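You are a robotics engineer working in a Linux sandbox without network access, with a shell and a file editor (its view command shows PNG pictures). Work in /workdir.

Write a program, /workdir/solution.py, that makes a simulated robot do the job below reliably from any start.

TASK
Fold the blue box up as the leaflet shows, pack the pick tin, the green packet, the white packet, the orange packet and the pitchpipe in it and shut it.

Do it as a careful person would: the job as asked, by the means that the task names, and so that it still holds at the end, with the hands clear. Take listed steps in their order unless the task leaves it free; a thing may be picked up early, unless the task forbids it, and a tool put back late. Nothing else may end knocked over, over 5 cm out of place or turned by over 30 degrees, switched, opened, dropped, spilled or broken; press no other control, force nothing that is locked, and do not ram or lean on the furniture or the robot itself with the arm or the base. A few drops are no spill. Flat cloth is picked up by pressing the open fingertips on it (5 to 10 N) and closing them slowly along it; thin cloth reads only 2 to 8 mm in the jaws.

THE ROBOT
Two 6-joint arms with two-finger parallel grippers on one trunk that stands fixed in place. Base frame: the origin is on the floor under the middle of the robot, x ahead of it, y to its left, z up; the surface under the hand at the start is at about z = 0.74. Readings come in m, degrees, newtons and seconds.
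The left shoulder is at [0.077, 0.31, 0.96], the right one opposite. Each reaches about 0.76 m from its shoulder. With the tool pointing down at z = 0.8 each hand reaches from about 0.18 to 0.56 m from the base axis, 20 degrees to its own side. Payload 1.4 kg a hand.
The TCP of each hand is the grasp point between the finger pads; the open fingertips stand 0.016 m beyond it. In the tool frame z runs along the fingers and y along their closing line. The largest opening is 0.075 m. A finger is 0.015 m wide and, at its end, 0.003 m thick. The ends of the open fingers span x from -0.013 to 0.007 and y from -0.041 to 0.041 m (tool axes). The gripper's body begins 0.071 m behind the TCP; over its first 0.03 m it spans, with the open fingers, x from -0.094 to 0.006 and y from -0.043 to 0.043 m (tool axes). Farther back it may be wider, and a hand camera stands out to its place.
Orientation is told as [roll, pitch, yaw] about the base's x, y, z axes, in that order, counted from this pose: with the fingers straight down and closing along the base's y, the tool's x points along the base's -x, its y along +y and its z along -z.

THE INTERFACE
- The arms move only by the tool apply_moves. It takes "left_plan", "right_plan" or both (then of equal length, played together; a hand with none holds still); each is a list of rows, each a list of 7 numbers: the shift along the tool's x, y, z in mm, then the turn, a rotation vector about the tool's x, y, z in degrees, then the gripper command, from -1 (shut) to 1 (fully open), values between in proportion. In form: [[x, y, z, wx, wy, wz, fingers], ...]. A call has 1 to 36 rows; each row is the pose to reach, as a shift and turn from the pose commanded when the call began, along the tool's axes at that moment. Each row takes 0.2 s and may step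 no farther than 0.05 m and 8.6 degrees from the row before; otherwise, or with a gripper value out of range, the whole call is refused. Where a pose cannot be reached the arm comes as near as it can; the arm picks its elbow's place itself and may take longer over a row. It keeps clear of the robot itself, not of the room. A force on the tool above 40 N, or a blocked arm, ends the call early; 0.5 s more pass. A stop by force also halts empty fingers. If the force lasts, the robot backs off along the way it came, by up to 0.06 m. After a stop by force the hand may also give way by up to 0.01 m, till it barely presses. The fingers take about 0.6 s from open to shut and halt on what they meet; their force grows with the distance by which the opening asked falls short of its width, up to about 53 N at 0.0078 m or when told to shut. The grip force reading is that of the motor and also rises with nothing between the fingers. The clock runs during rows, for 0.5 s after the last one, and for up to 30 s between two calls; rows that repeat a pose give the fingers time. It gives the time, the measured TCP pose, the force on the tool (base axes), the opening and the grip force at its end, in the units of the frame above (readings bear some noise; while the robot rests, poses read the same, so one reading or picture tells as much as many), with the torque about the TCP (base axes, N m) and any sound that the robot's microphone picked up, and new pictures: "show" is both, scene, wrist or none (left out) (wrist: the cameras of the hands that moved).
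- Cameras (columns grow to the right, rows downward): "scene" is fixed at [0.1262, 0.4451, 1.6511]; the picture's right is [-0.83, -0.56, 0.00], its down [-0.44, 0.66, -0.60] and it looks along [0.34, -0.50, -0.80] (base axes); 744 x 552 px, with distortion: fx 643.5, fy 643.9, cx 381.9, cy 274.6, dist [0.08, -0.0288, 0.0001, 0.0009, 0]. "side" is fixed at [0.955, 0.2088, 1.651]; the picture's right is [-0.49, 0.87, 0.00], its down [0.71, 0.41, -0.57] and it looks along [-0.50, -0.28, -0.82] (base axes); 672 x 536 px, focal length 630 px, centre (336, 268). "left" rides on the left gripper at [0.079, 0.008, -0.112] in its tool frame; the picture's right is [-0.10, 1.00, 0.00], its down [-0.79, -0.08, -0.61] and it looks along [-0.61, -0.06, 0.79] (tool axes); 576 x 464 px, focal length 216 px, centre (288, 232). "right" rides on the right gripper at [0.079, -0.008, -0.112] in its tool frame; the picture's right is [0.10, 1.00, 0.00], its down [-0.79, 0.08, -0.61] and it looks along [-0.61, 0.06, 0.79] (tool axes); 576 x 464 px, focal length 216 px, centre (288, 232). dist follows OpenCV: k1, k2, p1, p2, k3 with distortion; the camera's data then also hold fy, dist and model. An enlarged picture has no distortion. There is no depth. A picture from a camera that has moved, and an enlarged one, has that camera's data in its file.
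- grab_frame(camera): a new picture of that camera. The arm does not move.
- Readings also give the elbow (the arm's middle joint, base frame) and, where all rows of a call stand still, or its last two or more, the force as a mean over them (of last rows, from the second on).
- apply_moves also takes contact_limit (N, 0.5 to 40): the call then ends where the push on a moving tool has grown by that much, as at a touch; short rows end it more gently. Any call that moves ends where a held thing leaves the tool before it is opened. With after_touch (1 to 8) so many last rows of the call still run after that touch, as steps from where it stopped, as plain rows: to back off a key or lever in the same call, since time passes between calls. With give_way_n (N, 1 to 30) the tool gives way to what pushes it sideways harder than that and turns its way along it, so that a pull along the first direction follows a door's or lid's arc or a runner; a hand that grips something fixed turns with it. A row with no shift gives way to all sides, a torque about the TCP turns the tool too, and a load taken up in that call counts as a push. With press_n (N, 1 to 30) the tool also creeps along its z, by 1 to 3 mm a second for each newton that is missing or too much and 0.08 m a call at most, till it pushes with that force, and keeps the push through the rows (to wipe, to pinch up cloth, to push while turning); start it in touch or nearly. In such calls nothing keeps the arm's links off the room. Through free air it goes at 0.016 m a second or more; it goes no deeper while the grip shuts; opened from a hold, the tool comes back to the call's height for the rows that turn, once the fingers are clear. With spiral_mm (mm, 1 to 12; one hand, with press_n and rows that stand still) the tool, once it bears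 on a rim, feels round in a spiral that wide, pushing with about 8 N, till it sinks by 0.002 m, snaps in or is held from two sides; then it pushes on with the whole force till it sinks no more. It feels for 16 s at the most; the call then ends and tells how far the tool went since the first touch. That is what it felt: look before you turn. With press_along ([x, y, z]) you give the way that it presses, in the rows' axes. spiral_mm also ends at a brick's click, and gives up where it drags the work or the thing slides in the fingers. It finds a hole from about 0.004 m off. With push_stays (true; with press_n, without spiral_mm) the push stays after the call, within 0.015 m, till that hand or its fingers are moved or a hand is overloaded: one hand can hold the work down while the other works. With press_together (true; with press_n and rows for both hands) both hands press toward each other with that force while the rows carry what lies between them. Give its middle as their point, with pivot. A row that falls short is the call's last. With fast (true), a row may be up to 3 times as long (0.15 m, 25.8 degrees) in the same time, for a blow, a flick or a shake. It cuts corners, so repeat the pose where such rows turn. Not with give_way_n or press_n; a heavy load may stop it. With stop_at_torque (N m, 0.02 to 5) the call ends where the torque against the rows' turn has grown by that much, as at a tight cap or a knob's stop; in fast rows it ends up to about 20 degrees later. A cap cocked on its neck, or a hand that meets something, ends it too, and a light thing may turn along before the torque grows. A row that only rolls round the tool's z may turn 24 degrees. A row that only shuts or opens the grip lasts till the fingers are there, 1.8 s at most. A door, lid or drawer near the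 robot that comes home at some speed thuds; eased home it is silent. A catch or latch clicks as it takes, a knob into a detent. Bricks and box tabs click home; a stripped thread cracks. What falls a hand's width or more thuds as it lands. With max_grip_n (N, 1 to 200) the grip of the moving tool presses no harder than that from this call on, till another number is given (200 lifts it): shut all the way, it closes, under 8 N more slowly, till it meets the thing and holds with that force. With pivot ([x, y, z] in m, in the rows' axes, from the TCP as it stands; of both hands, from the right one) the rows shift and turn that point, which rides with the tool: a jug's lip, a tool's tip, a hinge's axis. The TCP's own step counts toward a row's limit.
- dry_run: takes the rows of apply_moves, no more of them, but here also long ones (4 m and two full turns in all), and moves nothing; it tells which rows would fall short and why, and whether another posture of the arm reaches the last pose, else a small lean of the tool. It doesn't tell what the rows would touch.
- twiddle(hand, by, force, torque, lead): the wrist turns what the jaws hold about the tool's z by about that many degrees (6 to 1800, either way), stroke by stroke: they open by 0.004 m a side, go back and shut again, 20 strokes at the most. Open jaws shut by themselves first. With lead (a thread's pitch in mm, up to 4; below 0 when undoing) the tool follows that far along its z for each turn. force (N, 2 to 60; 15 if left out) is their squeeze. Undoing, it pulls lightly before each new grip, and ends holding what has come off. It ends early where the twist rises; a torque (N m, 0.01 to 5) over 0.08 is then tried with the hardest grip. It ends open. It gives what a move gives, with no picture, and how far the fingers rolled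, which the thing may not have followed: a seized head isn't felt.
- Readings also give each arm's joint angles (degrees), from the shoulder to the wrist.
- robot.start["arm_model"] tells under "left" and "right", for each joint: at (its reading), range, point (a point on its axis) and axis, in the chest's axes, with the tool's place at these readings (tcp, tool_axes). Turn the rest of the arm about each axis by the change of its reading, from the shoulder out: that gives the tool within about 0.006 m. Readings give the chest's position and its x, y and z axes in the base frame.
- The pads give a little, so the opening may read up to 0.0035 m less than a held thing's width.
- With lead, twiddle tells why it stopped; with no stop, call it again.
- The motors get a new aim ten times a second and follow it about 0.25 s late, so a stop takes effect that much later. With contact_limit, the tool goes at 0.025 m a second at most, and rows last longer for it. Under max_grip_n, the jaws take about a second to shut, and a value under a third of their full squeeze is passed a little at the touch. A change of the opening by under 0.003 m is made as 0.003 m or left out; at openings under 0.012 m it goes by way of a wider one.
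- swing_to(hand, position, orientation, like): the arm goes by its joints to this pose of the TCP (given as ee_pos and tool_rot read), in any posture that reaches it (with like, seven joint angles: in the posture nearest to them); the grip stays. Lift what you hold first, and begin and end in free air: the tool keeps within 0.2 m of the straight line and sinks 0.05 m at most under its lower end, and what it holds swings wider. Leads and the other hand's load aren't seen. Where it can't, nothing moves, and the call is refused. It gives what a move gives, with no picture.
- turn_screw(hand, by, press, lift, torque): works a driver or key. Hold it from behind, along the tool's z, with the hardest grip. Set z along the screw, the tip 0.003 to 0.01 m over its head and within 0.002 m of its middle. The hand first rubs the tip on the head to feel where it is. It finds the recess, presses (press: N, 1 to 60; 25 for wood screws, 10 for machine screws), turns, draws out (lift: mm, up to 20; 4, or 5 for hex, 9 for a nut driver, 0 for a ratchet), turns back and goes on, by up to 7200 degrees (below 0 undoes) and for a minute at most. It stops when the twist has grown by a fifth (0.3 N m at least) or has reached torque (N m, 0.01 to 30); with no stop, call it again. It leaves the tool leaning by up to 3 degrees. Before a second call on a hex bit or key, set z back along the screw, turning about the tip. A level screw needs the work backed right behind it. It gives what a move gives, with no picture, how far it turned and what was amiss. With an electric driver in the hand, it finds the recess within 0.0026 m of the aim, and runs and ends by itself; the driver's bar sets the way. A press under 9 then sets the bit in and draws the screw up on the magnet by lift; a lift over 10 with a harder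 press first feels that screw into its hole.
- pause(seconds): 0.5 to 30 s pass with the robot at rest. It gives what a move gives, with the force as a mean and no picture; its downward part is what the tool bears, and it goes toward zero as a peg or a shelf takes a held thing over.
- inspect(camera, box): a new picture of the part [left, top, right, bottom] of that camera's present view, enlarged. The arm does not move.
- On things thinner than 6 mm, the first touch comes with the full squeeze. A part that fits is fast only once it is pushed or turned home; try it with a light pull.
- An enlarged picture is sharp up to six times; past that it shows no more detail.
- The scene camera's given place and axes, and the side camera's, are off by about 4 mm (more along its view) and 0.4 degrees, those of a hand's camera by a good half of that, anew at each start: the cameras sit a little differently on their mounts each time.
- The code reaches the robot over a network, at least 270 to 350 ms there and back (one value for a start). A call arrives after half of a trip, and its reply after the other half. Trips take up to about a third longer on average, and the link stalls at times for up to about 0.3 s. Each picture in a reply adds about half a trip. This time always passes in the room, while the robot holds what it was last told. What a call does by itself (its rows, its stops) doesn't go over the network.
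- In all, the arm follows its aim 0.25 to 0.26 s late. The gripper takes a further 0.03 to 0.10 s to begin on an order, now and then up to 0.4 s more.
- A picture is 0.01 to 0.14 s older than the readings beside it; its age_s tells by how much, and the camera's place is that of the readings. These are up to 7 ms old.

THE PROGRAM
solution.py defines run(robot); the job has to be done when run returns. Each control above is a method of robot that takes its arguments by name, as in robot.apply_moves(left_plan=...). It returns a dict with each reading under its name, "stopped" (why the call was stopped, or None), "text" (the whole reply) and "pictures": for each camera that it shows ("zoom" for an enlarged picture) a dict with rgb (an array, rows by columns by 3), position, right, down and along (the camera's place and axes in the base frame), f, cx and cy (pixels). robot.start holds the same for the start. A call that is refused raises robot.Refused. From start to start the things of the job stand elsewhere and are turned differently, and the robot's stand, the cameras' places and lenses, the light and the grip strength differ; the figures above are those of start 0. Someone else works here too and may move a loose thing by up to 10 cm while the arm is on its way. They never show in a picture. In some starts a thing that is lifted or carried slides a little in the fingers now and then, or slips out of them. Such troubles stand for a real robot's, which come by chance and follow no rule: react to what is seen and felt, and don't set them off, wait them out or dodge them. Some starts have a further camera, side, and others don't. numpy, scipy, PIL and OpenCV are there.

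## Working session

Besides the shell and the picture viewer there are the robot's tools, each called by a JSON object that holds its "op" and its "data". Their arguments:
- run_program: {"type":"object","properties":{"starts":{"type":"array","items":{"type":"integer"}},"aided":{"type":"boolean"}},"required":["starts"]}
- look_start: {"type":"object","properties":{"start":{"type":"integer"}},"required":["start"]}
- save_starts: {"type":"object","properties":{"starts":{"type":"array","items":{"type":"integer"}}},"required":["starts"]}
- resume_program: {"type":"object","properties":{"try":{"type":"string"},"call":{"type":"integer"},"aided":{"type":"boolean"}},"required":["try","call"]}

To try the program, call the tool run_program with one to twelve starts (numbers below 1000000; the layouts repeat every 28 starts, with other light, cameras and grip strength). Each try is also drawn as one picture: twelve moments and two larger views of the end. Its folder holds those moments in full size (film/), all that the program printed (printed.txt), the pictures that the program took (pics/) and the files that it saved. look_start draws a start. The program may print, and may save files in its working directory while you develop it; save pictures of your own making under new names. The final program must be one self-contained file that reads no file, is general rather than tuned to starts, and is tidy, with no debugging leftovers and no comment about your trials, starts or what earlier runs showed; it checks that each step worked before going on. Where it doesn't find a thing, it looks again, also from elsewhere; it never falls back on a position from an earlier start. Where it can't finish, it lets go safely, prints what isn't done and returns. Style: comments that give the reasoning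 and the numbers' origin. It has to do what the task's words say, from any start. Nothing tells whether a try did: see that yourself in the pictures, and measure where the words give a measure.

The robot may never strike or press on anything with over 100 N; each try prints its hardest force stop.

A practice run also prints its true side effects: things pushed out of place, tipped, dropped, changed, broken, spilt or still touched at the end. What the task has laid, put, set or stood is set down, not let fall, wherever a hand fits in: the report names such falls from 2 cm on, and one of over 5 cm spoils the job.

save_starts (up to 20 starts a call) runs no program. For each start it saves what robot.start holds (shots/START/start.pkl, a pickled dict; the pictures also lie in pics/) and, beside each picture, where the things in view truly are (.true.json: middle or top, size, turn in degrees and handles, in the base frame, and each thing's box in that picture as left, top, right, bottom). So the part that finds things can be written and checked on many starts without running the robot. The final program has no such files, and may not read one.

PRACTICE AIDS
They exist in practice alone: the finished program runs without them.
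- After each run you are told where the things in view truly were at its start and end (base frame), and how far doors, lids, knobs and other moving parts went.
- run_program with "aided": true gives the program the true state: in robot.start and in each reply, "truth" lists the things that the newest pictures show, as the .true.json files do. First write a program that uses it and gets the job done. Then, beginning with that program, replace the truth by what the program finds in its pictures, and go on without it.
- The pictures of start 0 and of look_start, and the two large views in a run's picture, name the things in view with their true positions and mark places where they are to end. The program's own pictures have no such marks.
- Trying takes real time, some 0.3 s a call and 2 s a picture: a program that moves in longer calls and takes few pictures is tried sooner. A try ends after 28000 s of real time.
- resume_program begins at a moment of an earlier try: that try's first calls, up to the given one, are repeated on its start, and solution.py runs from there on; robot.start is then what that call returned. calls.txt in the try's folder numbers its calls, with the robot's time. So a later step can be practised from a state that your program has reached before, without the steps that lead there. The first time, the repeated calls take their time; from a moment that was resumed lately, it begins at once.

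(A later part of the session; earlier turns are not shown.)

```bash
cd /workdir && ls && wc -l src/*.py && cat src/60_job.py
```

```text
__pycache__
b.sh
dev.sh
exp
last.sh
old
pics
runs
shots
solution.py
src
start0
tools
v
   176 src/10_geom.py
   155 src/20_box.py
   478 src/30_vision.py
   285 src/40_hands.py
   554 src/50_place.py
   587 src/60_job.py
   118 src/90_dev.py
  2353 total


# --------------------------------------------------------------------------- the job

# Card springs back: a crease that is held for 3 s comes to rest at about 0.58 of the angle at
# which it was held. So each one is folded well beyond where it is to stay.
DWELL = 3.0
ON_FRONT = Tip((-68, 55, 51), (-33, 40), -80)  # the left hand on the front wall, out of the lid's way


def tipped(angle):
    """The motion that tips the tray up about its back crease."""
    return turn_about(PANELS['floor'].point, PANELS['floor'].axis, angle)


def behind(panel, angles, x, y, lean, force=0.0, yaw=0.0):
    """Shut fingers that just touch a panel's outer face, with their ends over its point (x, y)."""
    t = panel_poses(angles)[panel]
    tip = Tip(on_panel(panel, angles, x, y, 0), lean, yaw)
    face = apply(inverse(t) @ tip.pose(np.eye(4)), np.vstack([FINE_FACE, FINE_FACE * [1, -1, 1]]) * MM)
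    depth = face[inside(PANELS[panel].outline, face[:, :2]), 2].max() / MM
    return tip.but(place=tip.place - t[:3, 2] * depth, push=force * t[:3, 2])


class Job(Workplace):
    """The leaflet's steps. Places are in mm in the box's frame; the right hand does most work."""

    def lay_out(self):
        """Put the blank where both hands reach all of it, with its lid away from the robot."""
        self.station = on_table(0.435, self.lane())
        self.until('lay the blank out', lambda: not self.misplaced(), self.settle)

    def lane(self):
        """The y at which the box is worked: between the table's middle, where there is most room,
        and 0.08 m to the right, where both hands reach best."""
        return (apply(self.table, [0.19, 0.355, 0])[1] - 0.08) / 2

    def prise(self, panel, edge, out, yaw=0, nod=0):
        """Raise a flat panel by some 13 degrees, enough for a finger to get under it.

        One fingertip stands on the table beyond the free edge, and the other on the card within
        the crease. They squeeze about as hard as the inner one's friction bears, and the edge
        clings to the outer one as the hand rocks inward."""
        out = np.array(out)
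        outer = int(np.sign(rot_z(yaw)[:2, 1] @ out))

        def tip(finger, rock, z, width=74):  # the jaws' middle stays 38 mm within the edge
            place = edge + out * (finger * width / 2 - 38)
            return Tip((*place, z), (nod, 0) - rock * out, yaw, width, finger * outer)

        landing = tip(1, -7, 0).shifted(*9 * out, 0)
        self.approach(right=landing.shifted(0, 0, 65))
        self.expect({panel: (13, 0, 40)})
        self.go(right=[landing.shifted(0, 0, 14)])
        self.go(step=8, right=[landing, landing.pressing(4), tip(1, -7, 0).pressing(4, -3 * out),
                               tip(0, -3.5, CARD / 2).pressing(15, -out)])
        self.hands.grip('right', 0, 15)
        width = self.hands.width('right')
        rock = 33 if width > 34 else 0  # else the finger has slid over the edge
        self.go(turn=4, dwell=2,
                right=[tip(-1, r, CARD, width).but(squeeze=True).pressing(18) for r in (0, rock)])
        self.hands.opening['right'] = self.hands.width('right')
        self.go(dwell=0.4, grip=200, right=[tip(0, rock, 36, 72)])
        self.go(right=[tip(0, rock / 2, 80, 72)])

    def hold(self, hand, tip, force):
        """Press the box down with a hand that is over the place."""
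        self.go(**{hand: [tip.shifted(0, 0, 15)]})
        self.go(step=8, **{hand: [tip, tip.pressing(force)]})

    def sweep(self, panel, x, edge, nod, last_lean, furthest, hardest):
        """One hand presses the card to the table, and the other takes a side or a wing over, whose
        free edge (`edge` mm from the blank's middle line) is off the table. At the `furthest` angle
        the finger leans outward by `last_lean` and pushes with the `hardest` force.

        That edge clings to a finger's flank and won't slide along it, so the tip follows an arc
        that keeps the edge 10 mm up the flank. The crease's resistance grows with its angle."""
        hand = panel.split()[0]
        s, helper = SIGN[hand], OTHER[hand]

        def tip(angle, least=0):
            lean = np.interp(angle, (25, 45, 85, 135), (26 + 0.7 * rise, 26, 23, last_lean))
            below = 10 * math.sin(math.radians(min(90, lean + angle)))
            force = np.interp(angle, (0, furthest - 15, furthest), (0, 8.5, hardest))
            touch = behind(panel, {panel: angle}, x, s * (edge - below), (nod, s * lean), force)
            push = touch.push * [1, 0, 1] - [0, s * max(least, -s * touch.push[1]), 0]
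            # Pushed along the table, a leaning finger would dig into it, so it lifts off early.
            z = max(touch.place[2], 5 if rise else 4) + (4 if rise and now + 5 < angle < 70 else 0)
            return touch.but(place=(*touch.place[:2], z), push=push)

        # The wings are off the table while the lid is, which goes down once the finger is under one.
        # Both hands then push sideways, or the edge would slide down the flank and shove the box off.
        height = on_panel(PANELS[panel].parent, self.box.angles, x, 0, 0)[2]
        rise = min(height, 22) if height > 4 else 0
        now, least = max(self.angle(panel), rise), 3.5 * (rise > 0)
        entry, holder = tip(now).shifted(0, s * 14, 0), Tip((x, -s * 12, CARD), (nod - 4, -s * 27))
        firm = holder.pressing(22, (0, s * least))
        touch = holder.shifted(0, 0, height) if rise else firm
        self.approach(**{hand: entry.shifted(0, s * 10, 75), helper: holder.shifted(0, 0, 80)})
        self.expect({panel: (0.58 * furthest, 0, 120)} | dict.fromkeys(carried_by(panel)[1:], (-15, -60, 10)))
        self.go(step=15, **{helper: [holder.shifted(0, 0, 40), holder.shifted(0, 0, height), touch],
                            hand: [entry.shifted(0, s * 8, 28)]})
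        if rise:
            self.go(step=5, **{hand: [entry, tip(now, 1), tip(now + 5, least)],
                               helper: [touch, touch, holder.pressing(3, (0, s * least))]})
        angles = [*np.arange(now + 12, furthest - 20, 18), furthest - 15, furthest]
        self.go(step=8, dwell=DWELL, **{hand: [entry, tip(now)] * (not rise) + [tip(a, least) for a in angles],
                                        helper: [firm]})
        self.go(step=15, **{hand: [tip(furthest - 25).shifted(0, 0, 3), tip(furthest - 50).shifted(0, 0, 8),
                                   tip(80).shifted(0, s * 8, 20), tip(80).shifted(0, s * 20, 55)]})
        self.go(step=15, **{helper: [holder, holder.shifted(0, 0, 30), holder.shifted(0, 0, 85)]})

    # ---- 2: the sides

    def raise_sides(self):
        """The sides have to rest nearly upright: else their ears stand too high, and jam under the
        inner wall. Beyond 135 degrees the ears meet the flat end walls and give way outward."""
        for side, s in SIGN.items():
            def attempt():
                self.until(f'prise up the {panel}', lambda: self.angle(panel) > 8,
                           lambda: self.prise(panel, (0, s * 133.2), (0, s), nod=-6 - 2 * s))
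                self.sweep(panel, 0, 133.2, 0, 11, 149, 17)

            panel = side + ' side'
            self.until(f'fold the {panel}', lambda: self.angle(panel) > 70, attempt)

    # ---- 3: the ears

    def turn_ears(self):
        for side, (end, e) in itertools.product(HANDS, (('front', -1), ('back', 1))):
            panel = f'{side} {end} ear'
            self.until(f'fold the {panel} in', lambda: self.angle(panel) > 72,
                       lambda: self.turn_ear(panel, side, e))

    def turn_ear(self, panel, hand, e):
        """Take an ear round its crease (e: -1 in front, 1 behind) and squeeze it against its side,
        while the other hand holds the floor down. The finger starts low and leans out, so that it
        tips the ear's end up; else that end digs into the floor."""
        s, helper = SIGN[hand], OTHER[hand]

        def tip(angle, z, lean, force=0.0, radius=44 if e < 0 else 41):
            c, n = math.cos(math.radians(angle)), math.sin(math.radians(angle))
            nod = 16 if e > 0 else np.clip(8 + angle / 3, 5, 26)
            return Tip((e * (68 + radius * c), s * (89 - radius * n), z), (-nod, s * lean),
                       push=(-e * force * n, -s * force * c, 0))

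        now = min(self.angle(panel), 0)
        first = tip(now - 22, 9, 30, radius=50)
        holder = Tip((-35 if e < 0 else 0, -s * 28, CARD), (-5, -s * 26))
        self.approach(**{hand: first.shifted(0, s * 15, 60), helper: holder.shifted(0, 0, 70)})
        self.expect({panel: (88, -60, 120), hand + ' side': (80, 50, 95)})
        self.hold(helper, holder, 22)
        self.go(**{hand: [first]})
        self.go(step=10, dwell=DWELL, **{hand: [
            tip(now, 9, 30), tip(0, 9, 30), tip(20, 10, 30, 1.5), tip(40, 12, 30, 3), tip(60, 19, 24, 4),
            tip(80, 27, 16, 4), tip(100, 32, 8, 4), tip(118, 23, 0, 4), tip(135, 14, -2, 5, 38)]})
        self.go(step=15, **{hand: [tip(115, 12, 0), tip(90, 11, 8), tip(65, 11, 12), tip(45, 12, 15),
                                   tip(45, 75, 15)]})
        if e > 0:  # the ears have pushed the side outward a little, so it is stood up again
            upright = behind(hand + ' side', {hand + ' side': 90}, 20, s * 124, (-12, s * 12), 3)
            self.go(step=15, dwell=1,
                    **{hand: [upright.shifted(0, s * 25, 35), upright.shifted(0, s * 20, 0), upright]})
            self.go(step=15, **{hand: [upright.shifted(0, s * 18, 0), upright.shifted(0, s * 22, 40)]})
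        self.go(**{helper: [holder.shifted(0, 0, 20), holder.shifted(0, 0, 70)]})

    # ---- 4 and 5: the front wall, and the inner wall rolled over it

    def build_front(self):
        """The front wall stays up only while the inner wall holds it, and the tabs click home."""
        self.hands.clicks = 0
        self.until('lock the front wall', lambda: self.angle('front') > 80 and self.hands.clicks > 0,
                   self.roll_front)
        self.box = self.box.folded({'top': 90, 'inner': 90})

    def roll_front(self):
        """The left hand pinches the left side upright and presses the box down, while the right one
        brings up the front wall and rolls the inner wall over the ears."""
        slope = 90 - self.angle('left side')
        for nod in range(-8, -24, -3):  # so far that the hand still reaches when it tips the box
            pinch = Tip((5, 86.5, 3), (nod, 0))
            if self.hands.posture('left', pinch.but(carry=tipped(5)), self.box.frame) is not None:
                break
        slant = pinch.but(lean=(nod, slope), width=34).shifted(0, 1, 0)
        self.approach(left=slant.shifted(0, 65 * math.tan(math.radians(slope)), 65),
                      right=Tip((-175, -45, 100), (-8, 0), 90))
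        self.go(left=[slant.shifted(0, 2, 10)])
        self.go(step=8, dwell=0.4,
                left=[pinch.but(width=16), pinch.but(width=10).pressing(4), pinch.pressing(4)])
        front, curl = self.angle('front'), self.angle('top') + self.angle('inner')
        self.expect({h + ' side': (90, 60, 95) for h in HANDS} | {'front': (90, 0, 100), 'inner': (98, 0, 110)})
        if front < 30 or curl < 50:
            self.lift_front(pinch, front, curl)
        else:  # it has sprung back from an earlier attempt; the inner finger passes high over the strip
            start = self.outside(front, 36, -36, 72).shifted(-12, 0, 0)
            self.go(left=[pinch.pressing(14)], right=[start.shifted(-10, 0, 45), start])
            self.go(step=9, right=[self.outside(angle, 36, -36, 72) for angle in (front, (front + 90) / 2, 90)]
                    + [self.outside(88, *way) for way in ((36, -32, 58), (36, -8, 47), (27, 0, 36))])
        self.lock_front(pinch)

    @staticmethod
    def outside(front, height, nod, width):
        """Open jaws with the outer pad on the front wall, its end this far up that wall."""
        overhang = (48 - height) * max(0, math.tan(math.radians(nod + 90 - front)))
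        place = on_panel('front', {'front': front}, -71.5 - height, -50, 0.5 + overhang)
        return Tip(place, (nod, -25), 90, width, 1)

    def lift_front(self, pinch, front, curl):
        """One finger carries the inner wall up and over, which brings the front wall after it. To let
        it under that wall's edge, the left hand first tips the box up a little."""
        def lifting(front, curl, nod, along=0.0):
            # The edge clings 10 mm up the finger's flank while the finger pushes along the card.
            # The strip's two creases give in about the ratio that the pictures show.
            edge = on_panel('inner', {'front': front, 'top': 0.3 * curl, 'inner': 0.7 * curl}, -173.7, -45, 0)
            push = rot_vec((0, front + curl, 0)) @ [along, 0, 2 * (curl > 0)]
            return Tip(edge + rot_vec((0, nod, 0)) @ [-4, 0, -10], (nod, 0), 90, push=push)

        def carried(front, top, inner, nod, width, force):
            a = front + top + inner
            place = on_panel('inner', {'front': front, 'top': top, 'inner': inner}, -160, -50, 2.5)
            push = rot_vec((0, a, 0)) @ [0, 0, force]
            return Tip(place, (nod, max(-25, 15 - a / 5)), 90, width, -1, np.minimum(push, (np.inf, np.inf, 0)))

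        height = on_panel('inner', self.box.angles, -173.7, -45, 0)[2]
        tilt = math.degrees(max(0, 20 - height) / 245)  # the edge lies 245 mm from the back crease
        front = max(front, 9 - curl / 2)
        entry = lifting(front, curl, -8).shifted(-10, 0, 0)
        self.go(step=15, left=[pinch.but(carry=tipped(tilt))], right=[entry])
        self.go(step=7, right=[lifting(front, curl, -14, 2)])
        self.go(step=4, left=[pinch, pinch.pressing(14)], right=[lifting(front, curl, -14, 4)])
        self.go(step=7, right=[lifting(f, max(c, curl), nod, along) for f, c, nod, along in
                               ((front - 3, 20, -14, 5), (15, 27, -17, 4), (28, 32, -20, 2), (42, 36, -20, 0))
                               if f > front - 4])
        # The three creases give one after the other. The jaws open early, since they lag, and then
        # the finger would slide toward the creases; the other finger comes down outside the wall.
        self.go(step=9, right=[carried(*way) for way in (
            (62, 10, 9, -20, 30, 2), (84, 8, 7, -20, 66, 3), (90, 20, 11, -18, 66, 6), (90, 42, 12, -14, 66, 6),
            (88, 62, 11, -9, 66, 6), (86, 80, 11, -5, 66, 7), (85, 94, 14, -5, 66, 8), (86, 97, 35, -3, 54, 7),
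            (88, 97, 58, 0, 30, 3))])

    def lock_front(self, pinch):
        """Squeezed low down by a rising finger, the tabs scrape over the floor to its slots; the hand
        leans inward, or its pads would squash the wall's top. The left hand then presses that top's
< truncated lines 267-343 >
...    # which it was caught, as it won't slide there.
            slope = math.radians(back + nod)
            share = min(1, (depth - 25 * math.sin(slope)) / 38.4)
            return fork(back, nod, max(25, 38.4 * math.sqrt(1 - share ** 2) + 25 * math.cos(slope) - 4),
                        force=force, pull=4)

        holder = Tip((-18, 25, CARD), (-22, 4), -10, 60)
        self.approach(left=holder.shifted(0, 0, 80),
                      right=fork(self.angle('back'), -17, 72, 29).shifted(-12, 0, 45))
        self.hold('left', holder, 20)
        back = self.angle('back')
        depth = 63 * math.sin(math.radians(back - 17))
        self.expect({'back': (10, 0, 45), 'flap': (60, 0, 85)})
        self.go(right=[fork(back, -17, 72, 29)])
        self.go(step=8, right=[closing(back, -17)])
        self.go(step=8, right=[closing(0.7 * back + 3.6, -20, 1),
                               closing(0.4 * back + 7.2, -24, 2), closing(12, -31, 3)])
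        self.go(step=8, dwell=DWELL, right=[fork(10, -34, 8, 8, 2, 7)])
        self.go(step=15, right=[fork(11, -28, 50, 15), fork(22, -25, 50, 15),
                                fork(22, -25, 50, 15).shifted(-20, 0, 50)])
        self.go(left=[holder.shifted(0, 0, 20), holder.shifted(0, 0, 60), holder.shifted(0, 60, 75)])

    def fold_wings(self):
        def attempt():
            if on_panel(panel, self.box.angles, 192, SIGN[side] * 120.3, 0)[2] < 6:
                self.prise(panel, (192, SIGN[side] * 120.3), (0, SIGN[side]), nod=-24)
            else:
                self.sweep(panel, 188, 120.3, -26, 22, 160, 10)

        for side in HANDS:
            panel = side + ' wing'
            self.until(f'fold the {panel}', lambda: self.angle(panel) > 86, attempt)

    # ---- the things

    def pack(self):
        self.until('pack all five things', lambda: len(self.packed) == len(THINGS), self.pack_next, tries=30)

    def pack_next(self):
        """Pack the first thing that is still waiting, or lay it so that it can be."""
        for thing in (thing for thing in THINGS if thing not in self.packed):
            if thing not in self.places:
                self.locate(thing, 'right')
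            try:
                if way := self.way_to_slot(thing, self.places[thing]):
                    self.carry(thing, *way)
                elif self.in_slot(thing, 14):
                    self.locate(thing, 'right')  # the fingers don't fit around it, so it may have to do
                elif not self.bring_near(thing):
                    del self.places[thing]  # something else may have been taken for it
                    continue
            except Slipped:  # wherever it has fallen, it is taken up again and set down
                print(f'The {thing.name} slipped.')
                del self.laid[thing]
                self.let_go()
                return self.locate(thing, 'right')
            # One that lies in the box, but not clear of the wings or the flap, is laid up to twice more.
            if self.in_slot(thing, (0, 2, 14)[min(self.laid[thing], 2)]):
                self.packed.add(thing)
            self.laid[thing] += 1
            if not self.in_box(thing):
                del self.laid[thing]
            self.doubts.update({side + ' back ear': (55, 105) for side in HANDS})
            return None
        for thing in self.packed:  # perhaps one of these only seems to be in the way
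            self.locate(thing, 'right')
        self.packed = {thing for thing in self.packed if self.in_slot(thing, 14)}
        raise Trouble('no hand can get at the rest')

    def in_slot(self, thing, slack):
        return self.in_box(thing, slack) and gap(self.places[thing], self.slot(thing))[0] < 0.016

    def bring_near(self, thing):
        """Lay a thing beside the box, turned for its slot; failing that, take it half the way."""
        def packable(goal):  # even if the thing ends a little off it
            return all(self.way_to_slot(thing, goal @ pose(0.01 * off, rot_z(10 * off[0])))
                       for off in np.array([(0, 0, 0), (1, 1, 0), (-1, -1, 0)]))

        here, outlines = self.places[thing], self.box.outlines()
        side = np.sign(apply(inverse(self.box.frame), here[:3, 3])[1])
        beside = apply(self.box.frame, [0.02, side * 0.18, 0])
        goals = (on_table(*spot[:2], thing.slot[2] + turn) for spot in self.free_spots(thing, outlines, beside)
                 for turn in (0, 180, 35, 215, -35, 145))
        halfway = [spot for spot in self.free_spots(thing, outlines, (here[:3, 3] + beside) / 2)
                   if np.linalg.norm(spot - here[:3, 3]) > 0.03]
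        return self.shift_thing(thing, filter(packable, goals)) or self.move_thing(thing, halfway)

    def slot(self, thing):
        """A thing's place on the floor, moved by up to 6 mm where a neighbour lies off its own."""
        def room(shift):
            low, high = nominal + shift - half, nominal + shift + half
            gaps = [(np.maximum(low - other[1], other[0] - high) - (0, 9)).max()  # 9 mm for a finger
                    for other in map(self.extent, self.packed - {thing})]
            return min(6, *gaps, *(low - FREE_FLOOR[0]), *(FREE_FLOOR[1] - high)) - 0.1 * np.abs(shift).sum()

        nominal, half = np.array(thing.slot[:2]), (thing.footprint() @ rot_z(thing.slot[2])).max(0)[:2] / MM
        x, y = nominal + max(itertools.product(range(-6, 7, 2), repeat=2), key=room)
        return self.box.frame @ pose((x * MM, y * MM, CARD * MM))

    def way_to_slot(self, thing, frame):
        """How to take a thing from here to its slot, where the jaws close along y, or None."""
        turns = range(0, 360, 30) if thing.round else (thing.slot[2], thing.slot[2] + 180)
        turns, slot = [turn for turn in turns if abs(wrap(heading(frame) + turn)) < 110], self.slot(thing)
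        for grip in self.grips(thing, frame, sorted(turns, key=lambda t: abs(wrap(heading(frame) + t))),
                               (-26, -18, -34, -9)):
            if lift := self.lift_for(thing, grip, slot):
                return grip, slot, lift
        return None

    # ---- 8: the lid

    def closure(self):
        return self.angle('back') + self.angle('lid')

    def shut(self):
        def attempt():
            if 40 < self.closure() < 155:
                self.lay_lid_back()
            if self.closure() < 155:
                self.clear_back_wall()
            rest = np.clip(self.angle('flap'), 52, 68)
            if self.closure() < 155:
                self.swing_lid(rest)
            else:  # it stays so low only where the flap's end is caught on or behind the front wall
                self.approach(right=self.straddle(self.angle('lid'), 85).shifted(-8, 0, 45))
            try:
                if self.closure() < 170:
                    self.tuck_flap(rest)
                self.press_lid()
            finally:
                self.expect({'back': (88, 0, 95), 'flap': (88, 30, 115), 'lid': (92, 0, 95)})

        self.until('shut the lid', lambda: self.closure() > 176 and self.angle('back') > 80, attempt)

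    def lay_lid_back(self):
        """A lid that has got away stands half open, and from there it would come down before the back
        wall is up. So it is pressed flat again."""
        def tip(share):
            angles = {name: share * self.angle(name) for name in ('back', 'lid')}
            return Tip(on_panel('lid', angles, 200, -20, -CARD), (-25 - 20 * share, -10), 90, finger=-1)

        way = [tip(share) for share in (1, 0.8, 0.6, 0.4, 0.2, 0.03)]
        self.approach(left=ON_FRONT.shifted(0, 0, 30), right=way[0].shifted(-45, 0, 30))
        self.go(step=8, left=[ON_FRONT, ON_FRONT.pressing(12)])
        self.expect({'back': (8, 0, 60), 'lid': (5, 0, 60)})
        self.go(step=12, dwell=DWELL, right=[way[0].shifted(-12, 0, 0), *way])
        self.go(step=15, right=[way[-1].shifted(-10, 0, 40), way[-1].shifted(-30, 0, 100)])
        self.go(step=15, left=[ON_FRONT, ON_FRONT.shifted(0, 0, 30)])
        self.look()

    def clear_back_wall(self):
        """An ear that the packing has pushed out stays over the back wall and holds it down."""
        for side, s in SIGN.items():
            def push():
                start, end = (Tip((x, s * 58, z), (-4, -20), 90) for x, z in ((108, 16), (80, 10)))
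                self.approach(left=ON_FRONT.shifted(0, 0, 30), right=start.shifted(0, 0, 50))
                self.go(step=10, left=[ON_FRONT, ON_FRONT.pressing(12)], right=[start.shifted(0, 0, 25), start])
                self.go(step=6, dwell=2, right=[end.but(push=(-2, 0, 0))])
                self.go(step=15, left=[ON_FRONT.pressing(12), ON_FRONT, ON_FRONT.shifted(0, 0, 30)],
                        right=[start, start.shifted(0, 0, 25), start.shifted(0, 0, 60)])
                self.expect({ear: (90, 55, 105)})

            ear = side + ' back ear'
            self.until(f'push the {ear} in', lambda: self.angle(ear) > 83, push, tries=2)

    def swing_lid(self, rest):
        """The right hand hooks a finger behind the flap, which rests at this angle, and draws the lid over
        the box, while the left one holds the front wall down. The lid stays nearly in line with the back
        wall until that stands, so that the wings pass over the ears."""
        def creases(back, lid):
            if self.angle('lid') > 5:  # it has been folded before, and now gives as much as the back wall
                back, lid = 0.53 * (back + lid), max(0.47 * (back + lid), self.angle('lid'))
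            return {'back': max(back, self.angle('back')), 'lid': lid}

        def hook(back, lid, bend, nod, force):
            # At first the flap's end lies on the finger's flank, and later the finger's end on the flap.
            # Only friction lifts the lid (1 N), so the finger presses against the flap's spring.
            angles = {**creases(back, lid), 'flap': rest + bend}
            slope = rot_vec((0, -max(sum(angles.values()), 90 - nod), 0))
            end = on_panel('flap', angles, 289.9, -34, 0)
            return Tip(end + slope @ [-22, 0, -4], (nod, -24), 90, push=slope @ [0, 0, force])

        way = [hook(*point) for point in (
            (0, 0, self.angle('flap') - rest, -24, 0), (0, 0, 16, -24, 3), (20, 2, 16, -24, 4),
            (34, 4, 16, -24, 4), (50, 7, 16, -24, 4), (70, 11, 16, -24, 4), (86, 16, 16, -26, 4),
            (90, 30, 14, -28, 3), (90, 42, 12, -30, 2), (90, 52, 10, -32, 1), (90, 58, 8, -34, 0))]
        self.approach(left=ON_FRONT.shifted(0, 0, 30), right=way[0].shifted(6, 0, 50))
        self.go(step=8, left=[ON_FRONT, ON_FRONT.pressing(10)],
                right=[way[0].shifted(6, 0, 25), way[0].shifted(10, 0, 0)])
        back, lid = creases(90, 55).values()
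        self.expect({'back': (back, 0, 95), 'flap': (rest + 8, 45, 100), 'lid': (lid, 0, 95)})
        self.go(step=15, right=way[:-1])
        self.go(step=15, left=[ON_FRONT, ON_FRONT.shifted(-5, 12, 8), ON_FRONT.shifted(-10, 70, 25)])
        self.go(step=8, right=way[-1:])
        self.look()
        if self.angle('back') < 62 or self.closure() < 128:
            self.expect({'back': (50, 0, 95), 'lid': (30, 0, 95)})
            raise Trouble('the lid has not come along')

    @staticmethod
    def straddle(lid, flap, force=0):
        """Open jaws astride the corner of lid and flap, the front finger's end 22 mm down the flap. At a
        flap of 106 degrees the rear one just touches the lid, and keeps the push from opening it."""
        angles = {'back': 90, 'lid': lid, 'flap': flap}
        return Tip(on_panel('flap', angles, 273.5, -19, 1), (min(32 - lid, -33), -24), 90, 29, 1,
                   force * panel_poses(angles)['flap'][:3, 2])

    @staticmethod
    def on_lid(lid, nod):
        """The rear finger's end on the lid, 22 mm from the flap."""
        return Tip(on_panel('lid', {'back': 90, 'lid': lid}, 229.5, -19, 1), (nod, -24), 90, 34, -1)

    def tuck_flap(self, rest):
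        """Bend the flap so far that its end passes behind the front wall (98 degrees is the least), and
        lower it in. That takes 10 N, so the left hand stands behind the box as a stop."""
        def bend(further):  # the hand's camera holds the lid at 61 degrees meanwhile
            self.go(step=6, right=[self.straddle(now, rest).shifted(-further, -5, 1)])
            self.go(step=6, dwell=1, right=[self.straddle(max(now, lid), flap, force) for lid, flap, force in
                                            ((61, 85, 1), (64, 98, 2), (65, 106, 3), (65, 106, 10))])
            self.expect({'flap': (108, 55, 125), 'lid': (max(now, 67), 50, 85)})
            self.look()
            return self.angle('flap') > 98

        stop, now = Tip((86, 0, 0), (-9, 30), -4, 55, 1), max(61, self.closure() - 90)
        lag = 48 * max(0, math.cos(math.radians(self.angle('back'))))  # of the back wall's top
        self.travel(left=stop.shifted(15 + lag, 30, 60))
        self.go(left=[stop.shifted(10 + lag, 0, 20)])
        try:
            self.go(step=6, left=[stop.shifted(1, 0, 8), stop, stop.pressing(15)])
            self.box = self.box.folded({'back': 90})
            # A finger too near the crease only lowers the lid. The flap is hard to see between the
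            # hands, so whether it has gone in is judged by whether the lid stays down.
            if not bend(5):
                bend(10)
            self.go(step=4, right=[self.straddle(lid, 106, 10) for lid in (70, 75, 79) if lid > min(now, 78)])
            self.go(step=4, right=[self.straddle(80, 100, 2), self.on_lid(82, -28).pressing(2)])
        finally:
            self.go(step=15, left=[stop.shifted(3, 0, 5), stop.shifted(10, 10, 20),
                                   stop.shifted(15, 60, 60), Tip((100, 130, 90), (-10, 20), 0, 50)])
        self.go(step=6, right=[self.on_lid(83, -8).pressing(2)])

    def press_lid(self):
        """The flap's spring against the inner wall keeps the lid where it is pressed to. The front finger
        is 2 mm higher than the rear one, and comes to rest on the front wall."""
        shut = self.on_lid(90, 4)
        self.go(step=6, dwell=DWELL, right=[self.on_lid(85, 0), shut.pressing(10)])
        self.go(step=15, right=[shut.shifted(0, 0, 10), shut.shifted(0, -30, 80), shut.shifted(-20, -40, 170)])

    def withdraw(self):
        self.travel_alone()

    def steps(self):
        return [self.survey, self.lay_out, self.raise_sides, self.turn_ears, self.build_front,
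                self.crease_back, self.fold_flap, self.fold_wings, self.pack, self.shut, self.withdraw]


def run(robot):
    job = Job(robot)
    steps = job.steps()
    try:
        while steps:
            steps[0]()
            del steps[0]
    except Trouble as trouble:
        job.let_go()
        left = ', '.join(step.__name__.replace('_', ' ') for step in steps)
        print(f'Stopped, since {trouble}. Not done: {left}.')
    else:
        print('The box is folded, packed and shut.')
```

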